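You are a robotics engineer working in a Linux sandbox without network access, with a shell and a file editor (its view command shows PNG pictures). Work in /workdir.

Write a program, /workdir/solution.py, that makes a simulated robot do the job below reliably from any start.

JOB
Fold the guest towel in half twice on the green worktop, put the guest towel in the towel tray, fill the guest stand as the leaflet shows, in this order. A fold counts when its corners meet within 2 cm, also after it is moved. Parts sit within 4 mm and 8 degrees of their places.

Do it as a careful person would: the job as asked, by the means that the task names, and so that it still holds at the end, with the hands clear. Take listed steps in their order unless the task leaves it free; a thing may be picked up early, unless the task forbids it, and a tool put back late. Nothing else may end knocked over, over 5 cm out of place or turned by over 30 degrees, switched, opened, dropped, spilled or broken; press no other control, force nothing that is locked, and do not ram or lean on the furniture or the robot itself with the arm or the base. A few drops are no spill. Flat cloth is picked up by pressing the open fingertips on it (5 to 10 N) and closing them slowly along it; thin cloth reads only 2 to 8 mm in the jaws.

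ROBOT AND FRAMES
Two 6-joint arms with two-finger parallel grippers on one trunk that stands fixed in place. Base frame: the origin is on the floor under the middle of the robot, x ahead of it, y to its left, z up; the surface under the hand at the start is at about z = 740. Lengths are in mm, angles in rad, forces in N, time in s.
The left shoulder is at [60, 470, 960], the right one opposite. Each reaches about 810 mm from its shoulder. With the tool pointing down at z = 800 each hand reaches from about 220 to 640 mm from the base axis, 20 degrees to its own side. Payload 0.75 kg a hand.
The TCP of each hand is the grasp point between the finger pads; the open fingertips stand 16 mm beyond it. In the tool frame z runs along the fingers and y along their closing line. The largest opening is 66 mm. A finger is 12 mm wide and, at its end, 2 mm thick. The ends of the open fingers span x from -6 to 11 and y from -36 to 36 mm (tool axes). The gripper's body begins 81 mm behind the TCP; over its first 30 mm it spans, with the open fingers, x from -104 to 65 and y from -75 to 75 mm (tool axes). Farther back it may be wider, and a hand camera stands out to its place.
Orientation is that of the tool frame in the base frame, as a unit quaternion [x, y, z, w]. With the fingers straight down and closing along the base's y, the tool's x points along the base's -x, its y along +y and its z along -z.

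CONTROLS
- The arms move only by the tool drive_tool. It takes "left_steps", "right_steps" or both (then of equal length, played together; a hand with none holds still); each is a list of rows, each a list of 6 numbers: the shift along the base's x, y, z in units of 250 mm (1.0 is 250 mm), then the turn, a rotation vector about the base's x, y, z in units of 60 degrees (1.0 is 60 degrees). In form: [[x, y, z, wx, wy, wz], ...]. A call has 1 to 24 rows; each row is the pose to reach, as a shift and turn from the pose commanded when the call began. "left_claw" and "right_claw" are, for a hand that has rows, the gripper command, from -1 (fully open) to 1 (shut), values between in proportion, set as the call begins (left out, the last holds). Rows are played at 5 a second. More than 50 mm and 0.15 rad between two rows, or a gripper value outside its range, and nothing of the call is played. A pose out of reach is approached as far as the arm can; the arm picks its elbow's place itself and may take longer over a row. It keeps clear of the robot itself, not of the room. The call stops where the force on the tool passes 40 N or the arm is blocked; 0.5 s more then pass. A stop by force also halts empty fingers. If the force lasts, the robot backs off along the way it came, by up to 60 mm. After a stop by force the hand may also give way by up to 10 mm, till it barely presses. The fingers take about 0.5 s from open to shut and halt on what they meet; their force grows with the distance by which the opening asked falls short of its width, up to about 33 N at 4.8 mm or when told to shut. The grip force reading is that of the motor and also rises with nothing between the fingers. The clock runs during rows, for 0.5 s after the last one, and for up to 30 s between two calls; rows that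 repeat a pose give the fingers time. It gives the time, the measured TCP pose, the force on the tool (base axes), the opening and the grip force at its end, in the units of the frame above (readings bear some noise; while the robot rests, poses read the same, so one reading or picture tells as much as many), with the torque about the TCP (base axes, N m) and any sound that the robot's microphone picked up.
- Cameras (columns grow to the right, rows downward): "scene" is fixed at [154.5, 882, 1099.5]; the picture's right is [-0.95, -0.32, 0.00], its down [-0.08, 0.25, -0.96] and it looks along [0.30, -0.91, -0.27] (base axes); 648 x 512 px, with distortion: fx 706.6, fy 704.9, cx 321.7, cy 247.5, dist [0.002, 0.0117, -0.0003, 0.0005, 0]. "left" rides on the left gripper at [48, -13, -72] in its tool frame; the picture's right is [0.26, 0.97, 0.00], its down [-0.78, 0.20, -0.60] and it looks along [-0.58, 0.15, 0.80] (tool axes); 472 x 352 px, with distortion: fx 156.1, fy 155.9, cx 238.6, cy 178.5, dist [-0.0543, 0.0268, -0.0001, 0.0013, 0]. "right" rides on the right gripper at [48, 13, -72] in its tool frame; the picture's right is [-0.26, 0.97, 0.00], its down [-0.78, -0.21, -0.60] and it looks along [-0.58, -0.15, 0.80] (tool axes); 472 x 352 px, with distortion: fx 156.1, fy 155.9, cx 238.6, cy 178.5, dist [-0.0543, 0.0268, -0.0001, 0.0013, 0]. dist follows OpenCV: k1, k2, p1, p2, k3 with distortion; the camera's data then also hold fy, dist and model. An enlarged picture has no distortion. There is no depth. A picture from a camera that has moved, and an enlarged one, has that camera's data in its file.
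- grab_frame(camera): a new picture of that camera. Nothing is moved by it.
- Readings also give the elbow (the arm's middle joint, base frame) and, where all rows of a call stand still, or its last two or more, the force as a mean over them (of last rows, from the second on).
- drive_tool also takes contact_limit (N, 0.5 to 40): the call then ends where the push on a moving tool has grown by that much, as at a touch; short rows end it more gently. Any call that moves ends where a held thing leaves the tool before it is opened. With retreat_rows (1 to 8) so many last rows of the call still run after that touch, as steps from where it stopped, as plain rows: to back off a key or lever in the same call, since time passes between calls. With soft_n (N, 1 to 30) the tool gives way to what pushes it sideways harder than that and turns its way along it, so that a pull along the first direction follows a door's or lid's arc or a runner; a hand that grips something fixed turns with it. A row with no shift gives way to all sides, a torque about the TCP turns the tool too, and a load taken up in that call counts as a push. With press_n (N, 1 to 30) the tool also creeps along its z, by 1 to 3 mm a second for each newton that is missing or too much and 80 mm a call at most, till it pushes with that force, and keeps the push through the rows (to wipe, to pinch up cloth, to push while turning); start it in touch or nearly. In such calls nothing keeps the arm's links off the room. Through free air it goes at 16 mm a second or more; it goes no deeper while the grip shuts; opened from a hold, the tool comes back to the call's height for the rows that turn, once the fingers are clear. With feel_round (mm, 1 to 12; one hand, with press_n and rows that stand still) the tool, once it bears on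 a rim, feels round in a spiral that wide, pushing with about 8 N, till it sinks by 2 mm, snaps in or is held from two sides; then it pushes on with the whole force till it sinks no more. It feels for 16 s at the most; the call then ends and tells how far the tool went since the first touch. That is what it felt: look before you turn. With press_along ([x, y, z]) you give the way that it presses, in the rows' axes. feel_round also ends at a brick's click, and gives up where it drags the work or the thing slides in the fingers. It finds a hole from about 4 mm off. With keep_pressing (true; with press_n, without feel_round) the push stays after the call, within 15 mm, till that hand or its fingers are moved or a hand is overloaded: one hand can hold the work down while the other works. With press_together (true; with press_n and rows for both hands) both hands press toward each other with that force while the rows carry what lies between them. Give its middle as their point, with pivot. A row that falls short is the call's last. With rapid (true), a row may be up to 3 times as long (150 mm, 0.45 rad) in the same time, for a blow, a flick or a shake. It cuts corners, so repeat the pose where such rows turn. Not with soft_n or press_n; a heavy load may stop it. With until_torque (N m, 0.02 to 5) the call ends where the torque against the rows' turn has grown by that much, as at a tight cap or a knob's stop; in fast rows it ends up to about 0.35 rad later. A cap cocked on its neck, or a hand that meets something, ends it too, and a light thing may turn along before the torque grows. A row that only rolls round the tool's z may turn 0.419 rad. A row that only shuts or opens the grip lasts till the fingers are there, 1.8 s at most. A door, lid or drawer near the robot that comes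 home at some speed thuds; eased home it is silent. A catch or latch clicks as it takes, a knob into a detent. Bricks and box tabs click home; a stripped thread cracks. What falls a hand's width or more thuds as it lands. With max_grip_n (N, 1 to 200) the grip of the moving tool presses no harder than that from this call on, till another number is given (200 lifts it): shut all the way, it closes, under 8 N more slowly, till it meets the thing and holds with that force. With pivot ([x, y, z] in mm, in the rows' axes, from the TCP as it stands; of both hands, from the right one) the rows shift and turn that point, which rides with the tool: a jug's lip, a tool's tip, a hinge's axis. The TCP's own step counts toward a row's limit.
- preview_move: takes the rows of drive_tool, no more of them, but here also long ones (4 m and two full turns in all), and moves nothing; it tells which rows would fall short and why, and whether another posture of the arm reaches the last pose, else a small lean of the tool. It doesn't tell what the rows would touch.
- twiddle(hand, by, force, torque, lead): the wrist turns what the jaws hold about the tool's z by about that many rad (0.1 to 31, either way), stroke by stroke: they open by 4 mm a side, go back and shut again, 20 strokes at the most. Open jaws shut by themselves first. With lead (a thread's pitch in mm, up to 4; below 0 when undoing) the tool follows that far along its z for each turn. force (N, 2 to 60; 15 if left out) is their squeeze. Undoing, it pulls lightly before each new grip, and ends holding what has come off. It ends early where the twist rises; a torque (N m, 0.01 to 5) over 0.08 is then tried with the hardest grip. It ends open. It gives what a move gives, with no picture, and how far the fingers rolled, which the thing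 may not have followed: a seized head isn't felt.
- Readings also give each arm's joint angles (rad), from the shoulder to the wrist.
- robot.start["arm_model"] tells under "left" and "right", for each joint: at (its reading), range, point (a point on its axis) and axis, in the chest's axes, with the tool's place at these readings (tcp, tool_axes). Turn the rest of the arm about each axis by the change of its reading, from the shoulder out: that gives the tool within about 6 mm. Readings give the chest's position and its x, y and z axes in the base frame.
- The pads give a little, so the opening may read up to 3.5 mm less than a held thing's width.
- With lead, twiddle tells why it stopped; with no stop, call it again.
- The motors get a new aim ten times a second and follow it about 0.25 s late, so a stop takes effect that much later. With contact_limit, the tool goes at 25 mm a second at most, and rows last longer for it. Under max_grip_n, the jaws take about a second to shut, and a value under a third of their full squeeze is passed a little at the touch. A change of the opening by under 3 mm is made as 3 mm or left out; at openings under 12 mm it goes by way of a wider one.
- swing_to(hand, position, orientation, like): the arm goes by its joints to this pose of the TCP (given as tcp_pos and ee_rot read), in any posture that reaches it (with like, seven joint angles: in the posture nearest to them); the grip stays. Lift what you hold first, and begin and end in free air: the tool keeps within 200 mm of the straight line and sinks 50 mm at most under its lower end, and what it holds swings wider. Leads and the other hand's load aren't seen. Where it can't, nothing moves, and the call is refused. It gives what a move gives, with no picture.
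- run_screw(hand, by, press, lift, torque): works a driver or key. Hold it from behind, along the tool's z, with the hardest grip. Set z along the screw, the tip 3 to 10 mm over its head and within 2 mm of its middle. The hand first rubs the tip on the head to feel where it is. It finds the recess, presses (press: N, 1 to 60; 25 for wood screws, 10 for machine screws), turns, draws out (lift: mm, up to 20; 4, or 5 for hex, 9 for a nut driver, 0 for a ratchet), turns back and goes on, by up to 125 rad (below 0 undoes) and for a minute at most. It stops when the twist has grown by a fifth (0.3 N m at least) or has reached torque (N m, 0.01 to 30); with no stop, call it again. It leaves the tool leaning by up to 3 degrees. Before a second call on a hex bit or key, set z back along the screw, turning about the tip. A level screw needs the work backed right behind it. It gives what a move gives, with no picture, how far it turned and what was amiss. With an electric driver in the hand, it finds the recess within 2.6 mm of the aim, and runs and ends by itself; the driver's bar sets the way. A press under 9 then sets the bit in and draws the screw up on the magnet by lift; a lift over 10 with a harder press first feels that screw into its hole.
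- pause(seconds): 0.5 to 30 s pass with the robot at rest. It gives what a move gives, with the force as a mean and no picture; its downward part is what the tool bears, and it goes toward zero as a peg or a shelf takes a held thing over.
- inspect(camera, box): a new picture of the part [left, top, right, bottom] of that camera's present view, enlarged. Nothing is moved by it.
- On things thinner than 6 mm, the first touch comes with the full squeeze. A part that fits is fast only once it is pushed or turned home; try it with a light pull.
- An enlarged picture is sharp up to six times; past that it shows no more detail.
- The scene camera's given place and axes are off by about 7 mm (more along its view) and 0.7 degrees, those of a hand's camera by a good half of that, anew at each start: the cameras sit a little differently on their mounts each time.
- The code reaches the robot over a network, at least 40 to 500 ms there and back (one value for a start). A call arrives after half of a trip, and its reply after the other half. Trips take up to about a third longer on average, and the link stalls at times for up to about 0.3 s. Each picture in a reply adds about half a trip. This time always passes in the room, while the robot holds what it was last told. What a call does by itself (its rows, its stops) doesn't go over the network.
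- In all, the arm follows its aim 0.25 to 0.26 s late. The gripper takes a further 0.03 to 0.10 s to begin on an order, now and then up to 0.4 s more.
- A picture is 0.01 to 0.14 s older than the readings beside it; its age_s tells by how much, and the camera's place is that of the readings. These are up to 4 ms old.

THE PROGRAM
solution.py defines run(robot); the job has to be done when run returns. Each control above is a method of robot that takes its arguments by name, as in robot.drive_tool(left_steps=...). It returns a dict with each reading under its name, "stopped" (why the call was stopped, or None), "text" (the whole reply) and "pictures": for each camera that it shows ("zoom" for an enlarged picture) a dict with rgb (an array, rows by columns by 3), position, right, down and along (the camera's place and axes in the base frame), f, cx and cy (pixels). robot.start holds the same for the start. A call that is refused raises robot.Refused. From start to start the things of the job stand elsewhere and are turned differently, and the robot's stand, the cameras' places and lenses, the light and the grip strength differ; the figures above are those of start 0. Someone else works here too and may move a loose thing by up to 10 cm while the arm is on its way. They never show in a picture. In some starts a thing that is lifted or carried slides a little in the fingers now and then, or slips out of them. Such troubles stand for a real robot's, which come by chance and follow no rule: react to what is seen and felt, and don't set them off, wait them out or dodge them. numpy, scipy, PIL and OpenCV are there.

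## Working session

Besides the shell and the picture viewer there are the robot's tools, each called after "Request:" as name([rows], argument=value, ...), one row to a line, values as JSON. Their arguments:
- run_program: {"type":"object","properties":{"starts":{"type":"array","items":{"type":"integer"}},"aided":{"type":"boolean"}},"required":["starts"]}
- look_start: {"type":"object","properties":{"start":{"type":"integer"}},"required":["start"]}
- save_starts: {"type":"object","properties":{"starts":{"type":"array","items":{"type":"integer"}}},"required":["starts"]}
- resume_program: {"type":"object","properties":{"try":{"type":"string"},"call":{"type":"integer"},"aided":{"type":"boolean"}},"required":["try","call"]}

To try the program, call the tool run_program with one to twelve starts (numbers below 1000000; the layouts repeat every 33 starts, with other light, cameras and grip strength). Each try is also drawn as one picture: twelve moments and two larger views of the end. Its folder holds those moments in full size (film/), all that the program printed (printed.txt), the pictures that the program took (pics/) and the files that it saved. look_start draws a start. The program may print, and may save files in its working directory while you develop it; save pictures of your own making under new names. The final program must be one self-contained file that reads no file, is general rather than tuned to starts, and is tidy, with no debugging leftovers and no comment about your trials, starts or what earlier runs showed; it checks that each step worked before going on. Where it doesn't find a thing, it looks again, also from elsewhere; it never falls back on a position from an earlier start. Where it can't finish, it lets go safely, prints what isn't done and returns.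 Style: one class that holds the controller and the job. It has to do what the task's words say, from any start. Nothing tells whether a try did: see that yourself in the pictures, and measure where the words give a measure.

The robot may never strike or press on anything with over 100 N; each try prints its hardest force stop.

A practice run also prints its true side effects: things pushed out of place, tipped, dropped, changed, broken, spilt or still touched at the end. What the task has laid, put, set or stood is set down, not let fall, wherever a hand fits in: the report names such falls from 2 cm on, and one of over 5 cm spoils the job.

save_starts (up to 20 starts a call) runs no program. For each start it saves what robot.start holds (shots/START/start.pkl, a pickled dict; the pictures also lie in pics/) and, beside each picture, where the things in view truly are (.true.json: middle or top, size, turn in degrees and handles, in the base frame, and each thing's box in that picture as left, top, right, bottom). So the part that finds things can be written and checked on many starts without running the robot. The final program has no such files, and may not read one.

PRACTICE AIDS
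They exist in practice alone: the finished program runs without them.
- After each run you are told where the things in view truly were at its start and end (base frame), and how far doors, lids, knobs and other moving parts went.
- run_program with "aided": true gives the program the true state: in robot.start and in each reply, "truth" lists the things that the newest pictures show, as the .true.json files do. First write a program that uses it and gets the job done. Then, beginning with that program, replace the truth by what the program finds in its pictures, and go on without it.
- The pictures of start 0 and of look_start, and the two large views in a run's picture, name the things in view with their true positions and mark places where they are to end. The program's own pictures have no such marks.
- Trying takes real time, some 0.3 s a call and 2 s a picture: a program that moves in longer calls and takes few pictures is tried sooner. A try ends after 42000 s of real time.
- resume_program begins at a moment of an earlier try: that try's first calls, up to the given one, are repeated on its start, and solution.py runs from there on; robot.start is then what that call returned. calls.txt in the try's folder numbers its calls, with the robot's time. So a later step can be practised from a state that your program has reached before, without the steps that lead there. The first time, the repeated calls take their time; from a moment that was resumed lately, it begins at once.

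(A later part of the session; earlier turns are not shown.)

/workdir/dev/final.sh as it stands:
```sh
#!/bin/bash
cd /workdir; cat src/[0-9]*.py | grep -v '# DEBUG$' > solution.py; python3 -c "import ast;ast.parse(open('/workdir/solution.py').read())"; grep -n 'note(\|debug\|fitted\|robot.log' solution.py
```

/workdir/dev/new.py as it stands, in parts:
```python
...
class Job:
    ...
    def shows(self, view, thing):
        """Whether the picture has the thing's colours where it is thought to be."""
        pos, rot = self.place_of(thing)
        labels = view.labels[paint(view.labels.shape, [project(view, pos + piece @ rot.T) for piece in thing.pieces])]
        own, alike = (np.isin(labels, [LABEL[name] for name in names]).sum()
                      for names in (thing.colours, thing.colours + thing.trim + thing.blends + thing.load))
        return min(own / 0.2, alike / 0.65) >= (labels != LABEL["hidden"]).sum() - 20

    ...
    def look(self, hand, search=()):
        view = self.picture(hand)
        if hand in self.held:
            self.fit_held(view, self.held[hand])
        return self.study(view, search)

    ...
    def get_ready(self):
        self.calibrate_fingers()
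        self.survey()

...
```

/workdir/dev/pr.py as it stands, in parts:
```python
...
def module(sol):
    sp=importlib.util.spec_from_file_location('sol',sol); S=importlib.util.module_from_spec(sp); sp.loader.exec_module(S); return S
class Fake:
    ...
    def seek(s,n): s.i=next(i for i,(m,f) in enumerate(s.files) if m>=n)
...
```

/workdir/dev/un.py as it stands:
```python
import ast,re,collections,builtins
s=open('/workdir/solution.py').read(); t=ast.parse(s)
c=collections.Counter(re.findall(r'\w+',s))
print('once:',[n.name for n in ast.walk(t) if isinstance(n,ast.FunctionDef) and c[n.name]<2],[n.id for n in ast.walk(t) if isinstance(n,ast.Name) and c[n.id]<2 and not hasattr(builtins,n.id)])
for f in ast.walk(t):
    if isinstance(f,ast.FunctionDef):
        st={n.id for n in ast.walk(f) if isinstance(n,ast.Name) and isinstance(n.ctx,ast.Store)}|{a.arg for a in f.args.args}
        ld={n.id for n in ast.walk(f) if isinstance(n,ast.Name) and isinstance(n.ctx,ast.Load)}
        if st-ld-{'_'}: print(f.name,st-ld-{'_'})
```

Request:
resume_program(try="082_start357", call=489, aided=true)

```text
start 357: the program ran to its end; ended at 1098 s after 236 calls; force stops 0; side effects: none; picture: runs/086_start357/film.png
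truly, at the start (base frame, mm): guest towel middle [418.0, -149.0, 764.0], its own corners [[341.0, -111.0, 743.0], [392.0, -206.0, 743.0], [522.0, -256.0, 743.0], [354.0, -103.0, 791.0]], 23% lying open; green worktop top [578.0, -87.0, 740.0], turned -96.0 degrees; cotton pot middle [620.0, 466.0, 761.0], turned -72.0 degrees; guest tumbler middle [345.0, 269.0, 776.0], turned -156.0 degrees; wrapped guest soap middle [559.0, 4.0, 754.0], turned -57.0 degrees; blue miniature middle [352.0, 169.0, 777.0], turned -125.0 degrees; yellow miniature middle [459.0, 312.0, 777.0], turned 4.0 degrees; red miniature middle [436.0, 197.0, 777.0], turned -157.0 degrees; purple miniature middle [382.0, 356.0, 777.0], turned -27.0 degrees; pot lid middle [518.0, 115.0, 747.0], turned 161.0 degrees; tumbler cover middle [619.0, 89.0, 747.0], turned 135.0 degrees; guest stand middle [553.0, 262.0, 751.0], turned -96.0 degrees
truly, at the end (base frame, mm): guest towel middle [475.0, -448.0, 756.0], its own corners [[366.0, -473.0, 747.0], [366.0, -473.0, 766.0], [361.0, -477.0, 759.0], [364.0, -489.0, 755.0]], 26% lying open; green worktop top [578.0, -87.0, 740.0], turned -96.0 degrees; towel tray top [472.0, -442.0, 744.0], turned -108.0 degrees; cotton pot middle [523.0, 192.0, 769.0], turned -103.0 degrees; guest tumbler middle [536.0, 332.0, 784.0], turned -136.0 degrees; wrapped guest soap middle [530.0, 260.0, 762.0], turned -96.0 degrees; blue miniature middle [603.0, 336.0, 785.0], turned -127.0 degrees; yellow miniature middle [598.0, 285.0, 785.0], turned 122.0 degrees; red miniature middle [593.0, 232.0, 785.0], turned -54.0 degrees; purple miniature middle [588.0, 181.0, 785.0], turned 79.0 degrees; pot lid middle [524.0, 193.0, 787.0], turned -133.0 degrees; tumbler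 cover middle [536.0, 332.0, 817.0], turned -38.0 degrees; towel tray middle [472.0, -442.0, 752.0], turned -108.0 degrees; guest stand middle [556.0, 262.0, 751.0], turned -95.0 degrees
```

```bash
cd /workdir; cut -c1-170 $(ls -d runs/* | tail -1)/out.txt | grep -v either | head -90
```

```text
stand [558.8 263.3  -1.7]
PLAN 828.0 tumbler cover left 14.3 0.33 tumbler False
   sunk 10.8
   sunk 11.1
   sunk 10.2
   sunk 10.6
   sunk 10.9
   sunk 10.5
   sunk 10.6
   sunk 10.6
   sunk 10.7
   sunk 10.4
Trying again: the tumbler cover doesn't go into its place
PLAN 935.0 tumbler cover left 14.4 0.35 None False
   sunk 0.4
   true 132 [425.0, 251.0, 747.0] 180
PLAN 949.9 tumbler cover left 8.4 0.79 UP False
PLAN 961.9 tumbler cover left 4.5 -0.78 None True
   sunk 0.0
   true 152 [352.0, 333.0, 769.0] 91
PLAN 980.1 tumbler cover left 4.5 -0.79 UP True
PLAN 999.5 tumbler cover left 6.8 0.78 None False
   sunk 3.1
   true 173 [424.0, 254.0, 747.0] 0
PLAN 1016.7 tumbler cover left 14.2 0.33 tumbler False
   sunk 1.7
   put True [-0.2 -0.2  0. ]
   true 196 [536.0, 333.0, 817.0] 0
PLAN 1046.6 pot lid left 12.9 0.22 cotton pot False
   sunk 4.5
Trying again: the pot lid has turned in the fingers
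PLAN 1075.8 pot lid left 10.8 -0.07 cotton pot False
   sunk 0.0
   put True [1.  0.1 0. ]
   true 232 [524.0, 193.0, 787.0] 0
FINAL 234 []
[236 t1098 r519] end
```

```bash
cd /workdir; ls runs/082_start358/pics/*.png | sed 's/.*\///' | sort -n | sed 's/.png//;s/_left/L/;s/_right/R/;s/_zoom/Z/;s/_scene/S/' | head -130 | tr '\n' ' '; grep -v 'drive_tool$\|grab_frame$\|inspect$' runs/082_start358/calls.txt | head; sed -n 1,330p src/60_towel.py | grep -v '# DEBUG$' | sed -n 48,300p
```

```text
000L 000R 000S 001Z 002Z 004Z 005Z 008S 009L 010R 012L 014R 016L 017R 020L 021R 024L 025R 029L 032L 039L 042L 050L 053L 055L 062L 064L 072L 074L 077L 084L 087L 095L 098L 100L 111L 113L 120L 124R 126R 135R 137R 144R 148R 160L 162L 165L 167L 176R 178R 181R 183R 190R 192R 194R 196R 206R 221L 223L 225L 227L 238R 252L 255L 257L 259L 261L 270R 272R 274R 277R 283R 285R 287R 289R 298L 300L 302L 304L 314R 331S 332L 333R 335L 336R 338L 339R 341L 342R 345R 357L 359L 361L 363L 372R 374R 376R 378R 388R 405L 406R 409L 410R 423L 424R 426L 427R 431R 433L 434R 437L 438R 454R 456R 460R 462L 463R 466R 481R 488R 491L 493L 499L 501L 503L 509L 511L 513L 518L 520L             self.bring(thing, lambda: parked(thing), lambda: self.plan_parking(thing))

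    def plan_parking(self, thing):
        """A move out of the way or, failing that, to a spot from which the other hand can take over."""
        plan = self.plan_detour(thing, self.out_of_the_way)
        if plan.merit < -10:
            plan = self.plan_detour(thing)
            plan.worth -= 30
        return plan

    # ------------------------------------------------------------------ holding cloth

    @staticmethod
    def hem_axes(way, side, roll, tilt):
        """Fingers that close along a heading, the hand leaned back by `roll` and to its camera's side by `tilt`."""
        return turn(np.cross(heading(way), UP) * roll) @ tool_axes(way - side * np.pi / 2, tilt)

    def hem_pose(self, hand, tips, way, roll=0.0, tilt=0.3):
        """The pose with the fingertips at a point, leaned otherwise where reach, wrist or crossbeam ask for it."""
        for eased in np.arange(roll, roll - 0.7, -0.05):
            rot = self.hem_axes(way, SIDES[hand], eased, tilt)
            rot = self.steerable(hand, tips - TIP * rot[:, 2], rot)[1]
            if self.reaches(hand, tips - TIP * rot[:, 2], rot, ARM_LENGTH):
                break
        return tips - TIP * rot[:, 2], rot

    def edge_pose(self, hand, edge, way, opening, roll, tilt):
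        """The pose with one fingertip on the worktop just outside an edge and the other on the cloth."""
        tips = edge + heading(way) * (opening / 2 * np.cos(roll) - 5) + UP * opening / 2 * np.sin(roll)
        pos, rot = self.hem_pose(hand, tips, way, roll, tilt)
        return pos + UP * 6 * abs(rot[2, 0]), rot

    def top_pose(self, hand, point, yaws, opening):
        """The pose with both fingertips on the cloth, at the first of these yaws that can be had."""
        skip = ["towel"] + ["tray"] * int(self.inside_tray(point) > 45)
        for yaw in yaws:
            for tilt in np.arange(0, 0.76, 0.04):
                rot = tool_axes(yaw, tilt)
                pos = at(point, TABLE + 6 * np.sin(tilt)) - TIP * rot[:, 2]
                if (self.reaches(hand, pos + np.outer((0, 40), UP), rot).all()
                        and self.hand_clearance(pos + 5 * UP, rot, opening, skip) > 0):
                    return pos, rot
        return None

    def holds_cloth(self, hand):
        return 0.1 < self.width(hand) < 25

    def pinch(self, poses, opening, hover=18, scoop=()):
        """Presses the fingertips down, shuts them and lifts. Lets go again unless every hand has cloth.

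        For several layers the lower finger scoops along the worktop first, in stages of (opening, advance).
        """
        def above(*heights):
            return {hand: [(pos + UP * height, rot) for height in heights] for hand, (pos, rot) in poses.items()}

        self.follow(above(hover + 17, hover), grip=dict.fromkeys(poses, opening), hold=1, max_grip_n=FULL_GRIP)
        self.settle({hand: way[0] for hand, way in above(hover).items()}, 1.5)
        self.follow(above(hover / 3), pace=6, hold=1)
        self.stay(poses, 7, press_n=7, press_along=[0, 0, -1])
        for width, advance in scoop:
            shifts = {hand: advance * unit(at(rot[:, 1] * rot[2, 1], 0)) for hand, (_, rot) in poses.items()}
            self.stay(poses, 5, grip=width, shifts=shifts, press_n=7, press_along=[0, 0, -1])
        self.stay(poses, 3, grip=0, press_n=7, press_along=[0, 0, -1])
        try:
            self.carry(above(35), pace=15, hold=1)
            return True
        except Trouble:
            self.follow(above(8), pace=15)
            self.stay(poses, 2, grip=opening + 6)
            self.follow(above(50))
            return False

    def carry(self, paths, **options):
        self.follow(paths, **options)
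        if not all(map(self.holds_cloth, paths)):
            raise Trouble("the towel slipped out")

    def abreast(self, hem, span, *stages, aside=0.0, tilt=0.3):
        """Paths for the two hands side by side. A stage is (ahead of the hem, above the worktop, roll)."""
        frame = turn(UP * hem.way)
        return {hand: [self.hem_pose(hand, hem.middle + frame @ (far, side * span / 2 + aside, high), hem.way, roll, tilt)
                       for far, high, roll in stages] for hand, side in SIDES.items()}

    def bench_line(self, ahead, left=0.0):
        return Bag(middle=self.bench.middle + turn(UP * self.bench.way) @ (ahead, left, 0), way=self.bench.way)

    def let_towel_down(self):
        """Lays down the cloth that the hands still hold, drawn out so that its lower end lies free, and opens them."""
        holders = [hand for hand in HANDS if self.bench and self.holds_cloth(hand)]
        if not holders:
            return
        self.rest(*[hand for hand in HANDS if hand not in holders])
        paths = {}
        for hand in holders:
            pos, rot = self.pose(hand)
            if len(holders) == 1 and pos[2] > TABLE + 70:
                stages = (-120, 500), (-90, 380), (100, 150), (70, 50)
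                points = [self.bench_line(far).middle + UP * high for far, high in stages]
                paths[hand] = [self.within_reach(hand, point, tool_axes(self.outward(hand, point))) for point in points]
            else:
                lowered = at(pos, min(pos[2], TABLE + 70))
                paths[hand] = [self.within_reach(hand, lowered, tool_axes(bearing(rot[:, 1]) - np.pi / 2, 0.35))]
        try:
            self.follow(paths, pace=25)
        finally:
            self.stay(holders, 2, grip=OPEN)

    # ------------------------------------------------------------------ opening the towel out

    def heap_end(self, earlier=(0, 0), head_start=0.0):
        """The towel's middle, and a pose to pinch it just inside the end that sticks out most and that the right hand gets at.

        An end that was chosen earlier counts as sticking out by `head_start` more.
        """
        points = MAP_POINTS[self.ground.towel]
        if not len(points):
            raise Trouble("the towel isn't to be seen")
        middle = at(points.mean(0), TABLE)
        worth = length(points - middle[:2] + (25, 0)) + head_start * (length(points - earlier[:2]) < 40)
        for _ in range(8):
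            tip = at(points[worth.argmax()], TABLE)
            inward = unit(at(points[length(points - tip[:2]) < 80].mean(0), TABLE) - tip)
            pose = self.top_pose("right", tip + 45 * inward, self.outward("right", tip) + np.array([0, 0.6, -0.6]), 56)
            if pose:
                return Bag(middle=middle, tip=tip, inward=inward, pose=pose)
            worth[length(points - tip[:2]) < 60] = 0
        raise Trouble("the towel is out of reach")

    def take_heap(self):
        """The right hand takes the towel, however it lies, by one of its ends. Returns the towel's middle."""
        self.rest("left")
        end = self.heap_end()
        for attempt in range(6):
            self.travel({"right": self.viewpoint("right", end.tip + 45 * end.inward, 130)}, grip={"right": OPEN})
            seen = self.see_towel("right", CLOTH + 4) is not None
            before, end = end, self.heap_end(end.tip, 25 + 20 * attempt)
            if (seen and length(end.tip - before.tip) < 25 + 20 * attempt
                    and self.pinch({"right": (end.pose[0] + end.inward * (0, 8, -6)[attempt % 3], end.pose[1])}, 56, 26)):
                return end.middle
            if not seen or attempt % 2 == 0:
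                self.travel({"right": self.viewpoint("right", end.middle, 280)})
                self.see_towel("right", CLOTH + 4)
                end = self.heap_end()
        raise Trouble("the fingers don't get hold of the towel")

    def hang_up(self, hand, middle):
        """Lifts the towel over its middle, so that it sweeps over nothing, till it hangs free."""
        pos, hanger = self.pose(hand)[0], HANGERS[hand]
        points = pos + 55 * UP, at(middle, TABLE + 260), at((middle + hanger) / 2, TABLE + 480), hanger
        self.rest(OTHER[hand])
        self.carry({hand: [self.hanging_pose(hand, point) for point in points]})

    def hanging_pose(self, hand, pos, tilt=0.3, twist=0.0):
        """A pose for the upper hand, leaned no farther than its wrist can steer."""
        yaw = self.outward(hand, pos) + twist
        while tilt > 0.8 and self.wrist_bend(hand, pos, tool_axes(yaw, tilt)) < 0.3:
            tilt -= 0.05
        return self.within_reach(hand, pos, tool_axes(yaw, tilt))

    @staticmethod
    def side_pose(hand, point, back, aside, up, tilt=1.5):
        """A pose near a point, the fingers level and pointing across, toward the other arm."""
        way = -SIDES[hand] * np.pi / 2
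        return point + turn(UP * way) @ (-back, aside * SIDES[hand], up), tool_axes(way, tilt)

    def find_lowest_point(self, hand, twist):
        """Brings the lowest point of the hanging towel to a handy height and sights it from several places, or gives None."""
        def sight(station, near, within):
            self.follow({hand: [self.side_pose(hand, tip, *station)]}, hold=4, grip={hand: OPEN}, max_grip_n=FULL_GRIP)
            return self.lowest_ray(hand, near, within)

        holder, hanger = OTHER[hand], HANGERS[OTHER[hand]]
        tip = at(hanger, TABLE + 230)
        self.follow({hand: [self.side_pose(hand, tip, 210, 30, 30, 1.5 if twist else 0.8)]}, grip={hand: OPEN}, pace=40)
        if twist:
            self.carry({holder: [self.hanging_pose(holder, self.pose(holder)[0], 1.5, twist)]}, hold=4)
        for _ in range(5):
            seen, top = sight((170, -35, 0), hanger, 140), self.pose(holder)[0]
            if not seen:
                return None
            origin, ray = seen
            point = origin + ray * 230 / length(ray[:2])
            sink = np.clip(point[2] - tip[2], top[2] - hanger[2], 100)
            if abs(sink) < 50:
                break
            self.carry({holder: [self.hanging_pose(holder, top - UP * sink, 1.5 if twist else 1.0, twist)]})
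        tip, information = point, 0.15 * np.eye(3) - 0.145 * np.outer(ray, ray)
        pull = information @ tip
        for station in ((110, -85, 25), (80, 0, 25), (55, -5, 10)):
            seen = sight(station, tip, 80)
            if seen:
                across = np.eye(3) - np.outer(seen[1], seen[1])
                information, pull = information + across, pull + across @ seen[0]
                tip = tip + np.clip(np.linalg.solve(information, pull) - tip, -70, 70)
            if abs(tip[2] - TABLE - 240) > 100 or length((tip - hanger)[:2]) > 150:
                return None
        return tip

    def take_lowest_point(self, hand):
        """Takes the lowest point of the hanging towel, from the side and from below. Returns how far down it was.

        After a miss the towel is turned, so that the fingers meet the faces of the corner and not its edges.
        """
        for attempt, twist in enumerate((0, 0.75, -0.75, 0.3, -0.3)):
            tip = self.find_lowest_point(hand, twist)
            if tip is None:
                continue
            stations = (45, 0, -14), (0, 0, -14), (-2 * attempt, 0, 15 + 2 * attempt)
            self.follow({hand: [self.side_pose(hand, tip, *station) for station in stations]}, pace=15, hold=1)
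            self.stay([hand], 3, grip=0)
            if not self.holds_cloth(OTHER[hand]):
                raise Trouble("the towel slipped out")
            if self.holds_cloth(hand):
                return length(self.pose("left")[0] - self.pose("right")[0])
        raise Trouble("the fingers miss the hanging towel")

    def draw_apart(self, low, goal, toward, slope, axes):
        """Takes the lower hand to a goal while the upper one swings down round it by `slope`, toward a heading."""
        poses = {hand: self.pose(hand) for hand in (low, OTHER[low])}
        slack = 10 + 2 * max(sum(map(self.width, HANDS)) - 9, 0)
        reach = max(length(poses["left"][0] - poses["right"][0]) - slack, 85)
        paths = {hand: [] for hand in poses}
        for part in np.linspace(0.2, 1, 5):
            first = poses[low][0] + (goal - poses[low][0]) * part
            second = first + (heading(toward) * np.sin(slope * part) + UP * np.cos(slope * part)) * reach
            for (hand, (_, rot)), pos in zip(poses.items(), (first, second)):
                paths[hand].append(self.within_reach(hand, pos, turn(rotvec(axes[hand] @ rot.T) * part) @ rot))
        self.carry(paths, hold=3)

    def take_diagonal(self, holder, by_corner):
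        """Passes the towel from hand to hand by its lowest point till it hangs at full length, by opposite corners.

        Returns the lower hand and the length of cloth between the hands.
        """
        for _ in range(14):
            hand, side = OTHER[holder], -SIDES[holder]
            drop = self.take_lowest_point(hand)
            if by_corner and drop > 395 and max(map(self.width, HANDS)) < 5:
                return hand, max(drop, 440)
            self.draw_apart(hand, HANGERS[hand], -side * np.pi / 2, 2.3,
                            {hand: tool_axes(-side * 1.05, 1.2), holder: tool_axes(side * 1.3, 0.9)})
            self.stay([holder], 3, grip=OPEN)
            holder, by_corner = hand, True
        raise Trouble("the towel doesn't fall open")

    def lay_diagonal(self, low, reach):
        """Draws the towel over the worktop by its diagonal, which lays the two free corners out. The right hand lets go."""
        def place(hand, far, high):
            return self.bench.middle + ahead * far + UP * high + right * ((hand == "right") * reach - 205)

        way = self.bench.way / 2
        ahead, right = heading(way), heading(way - np.pi / 2)
        axes = {"left": tool_axes(way - np.pi / 2, 0.6), "right": tool_axes(way + 1.1, 0.4)}
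```

```bash
cd /workdir/dev; (cat ../src/[0-8]*.py; cat tl.py) > new.py; cat > pr6.py <<'EOF'
from pr import *
import io,contextlib
for sol in('cur','new'):
    S=module(f'/workdir/dev/{sol}.py'); x=Fake(S,'082_start381'); j=x.j; j.get_ready()
    for n in('tumbler','red miniature','pot lid'): j.things[n].known=False
    x.seek(105); out=[]
    for _ in range(6):
        with contextlib.redirect_stdout(io.StringIO()): v=x.look()
        t=j.things['cotton pot']; a=j.shows(v,t); j.estimate[t.slots[0]]+=45; b=j.shows(v,t); j.estimate[t.slots[0]]-=45
        out.append((x.n,'cotton pot' in v.seen,bool(a),bool(b)))
    print(sol,out)
EOF
python3 pr6.py; ./final.sh; python3 un.py; awk 'length>130' ../solution.py; diff fin82.py ../solution.py | grep '^>' | cut -c1-140
```

```text
cur [(105, True, True, False), (107, False, False, False), (109, True, True, False), (112, True, True, False), (114, False, False, False), (116, True, True, False)]
new [(105, True, True, False), (107, False, True, False), (109, True, True, False), (112, True, True, False), (114, False, True, False), (116, True, True, False)]
once: ['__init__'] []
>                           seat=("tumbler", 0, 0, 62.0), pinch=(9, 4.5), lead=1.3, lid=True),
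>                     seat=("cotton pot", 0, 0, 32.0), pinch=(9, 4.5), lead=1.7, lid=True),
>             form = {"trim": [], "blends": [], "load": [], "pockets": [], "glossy": False, "lid": False, "lead": 0.0, **form}
>         thing.pieces, thing.pinch = form["on_side" if thing.rolled and not thing.lid else "pieces"], form.get("pinch")
>             waist = thing.pieces[0][:, 2].mean() if thing.lid else thing.pinch[0]
>             pieces = [(piece - UP * waist) @ turn([fall, 0, 0]) for piece in thing.pieces]
>         """Whether the picture has the thing's colours where it is thought to be, as far as no loose part hides it."""
>         def outlines(shown):
>             pos, rot = self.place_of(shown)
>             return [project(view, pos + piece @ rot.T) for piece in shown.pieces]
> 
>         def depth(shown):
>             return (self.place_of(shown)[0] + UP * shown.size[2] - view.pos) @ view.rot[2]
> 
>         cover = [outline for other in map(self.things.get, PARTS) if other.known and not other.seated
>                  and 20 < depth(other) < depth(thing) for outline in outlines(other)]
>         labels = view.labels[paint(view.labels.shape, outlines(thing)) & ~paint(view.labels.shape, cover)]
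>         falls = (0.0, np.pi / 2, *LEANING)[:2 if thing.lid else 4] if thing.lying or thing.size[2] > 60 else (0.0,)
>                 period = 2 * np.pi if thing.lying and not thing.lid else np.pi
>                 place[2] = prior[thing.slots[2]] + wrap(place[2] - prior[thing.slots[2]], period)
>         sought = [thing for thing in things if thing.name in spotted or thing.name in search
>                   and (thing.pockets or thing.seated) and length(self.place_of(thing)[0] - view.pos) < 230]
>             found = self.all_edges(view, things if stage > 1 else sought, places, reach)
>         view.seen = {name for name, edges in found.items() if edges.fit > 0.5}
>         if sum(self.things[name].seated for name in view.seen) > 1:
>             view.seen.add("stand")
>         for name in view.seen:
>             self.things[name].known = True
>             if (thing.known or thing.pockets) and thing.name not in skip:
>         """The best grip on a fallen part with which the hand can stand it up. A lid is turned over by way of its edge."""
>         plans, steep, ways = [], STEEP, [(1, np.pi / 2)] if thing.rolled else [(0, -thing.fall), (2, thing.fall)]
>         if thing.lid:
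>             steep, ways = np.array([np.pi / 4]), [(0, -np.pi / 2) if thing.rolled else (2, np.pi / 2)]
>             for side, swing in ways:
>                 width, tilts = 2 * thing.size[side % 2], (np.pi / 2 - steep) * np.sign(swing) - swing
>                           for merit, yaw, tilt in zip(merits + 10 * (steep - 0.5), yaws, tilts)]
>             past_load = heading(self.outward(hand, before)) * 70 * (hand in self.held)
>             self.travel({hand: self.viewpoint(hand, before + past_load, 220)})
>             rolled, thing.rolled, to_middle = thing.rolled, False, (thing.size[2] / 2 - thing.pinch[0]) * rot[2]
>             self.set_shape(thing, np.pi / 2 if rolled and thing.lid else 0.0)
>             if rolled or thing.lid:
>                 held.pinch += to_middle + (thing.pinch[0] - thing.size[2] / 2) * self.held_pose(held, held.slip)[1][:, 2]
>         thing.rolled = thing.lid and thing.upset  # a lid that has fallen and doesn't fit lies upside down
>         thing.upset = thing.upset and not thing.seated and (thing.lying or thing.lid or held.side == 1)
>             self.search(self.things["stand"])
```

```bash
cd /workdir/dev; cp ../solution.py fin87.py; cp -r ../src ../src87
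```

```text
(no output)
```

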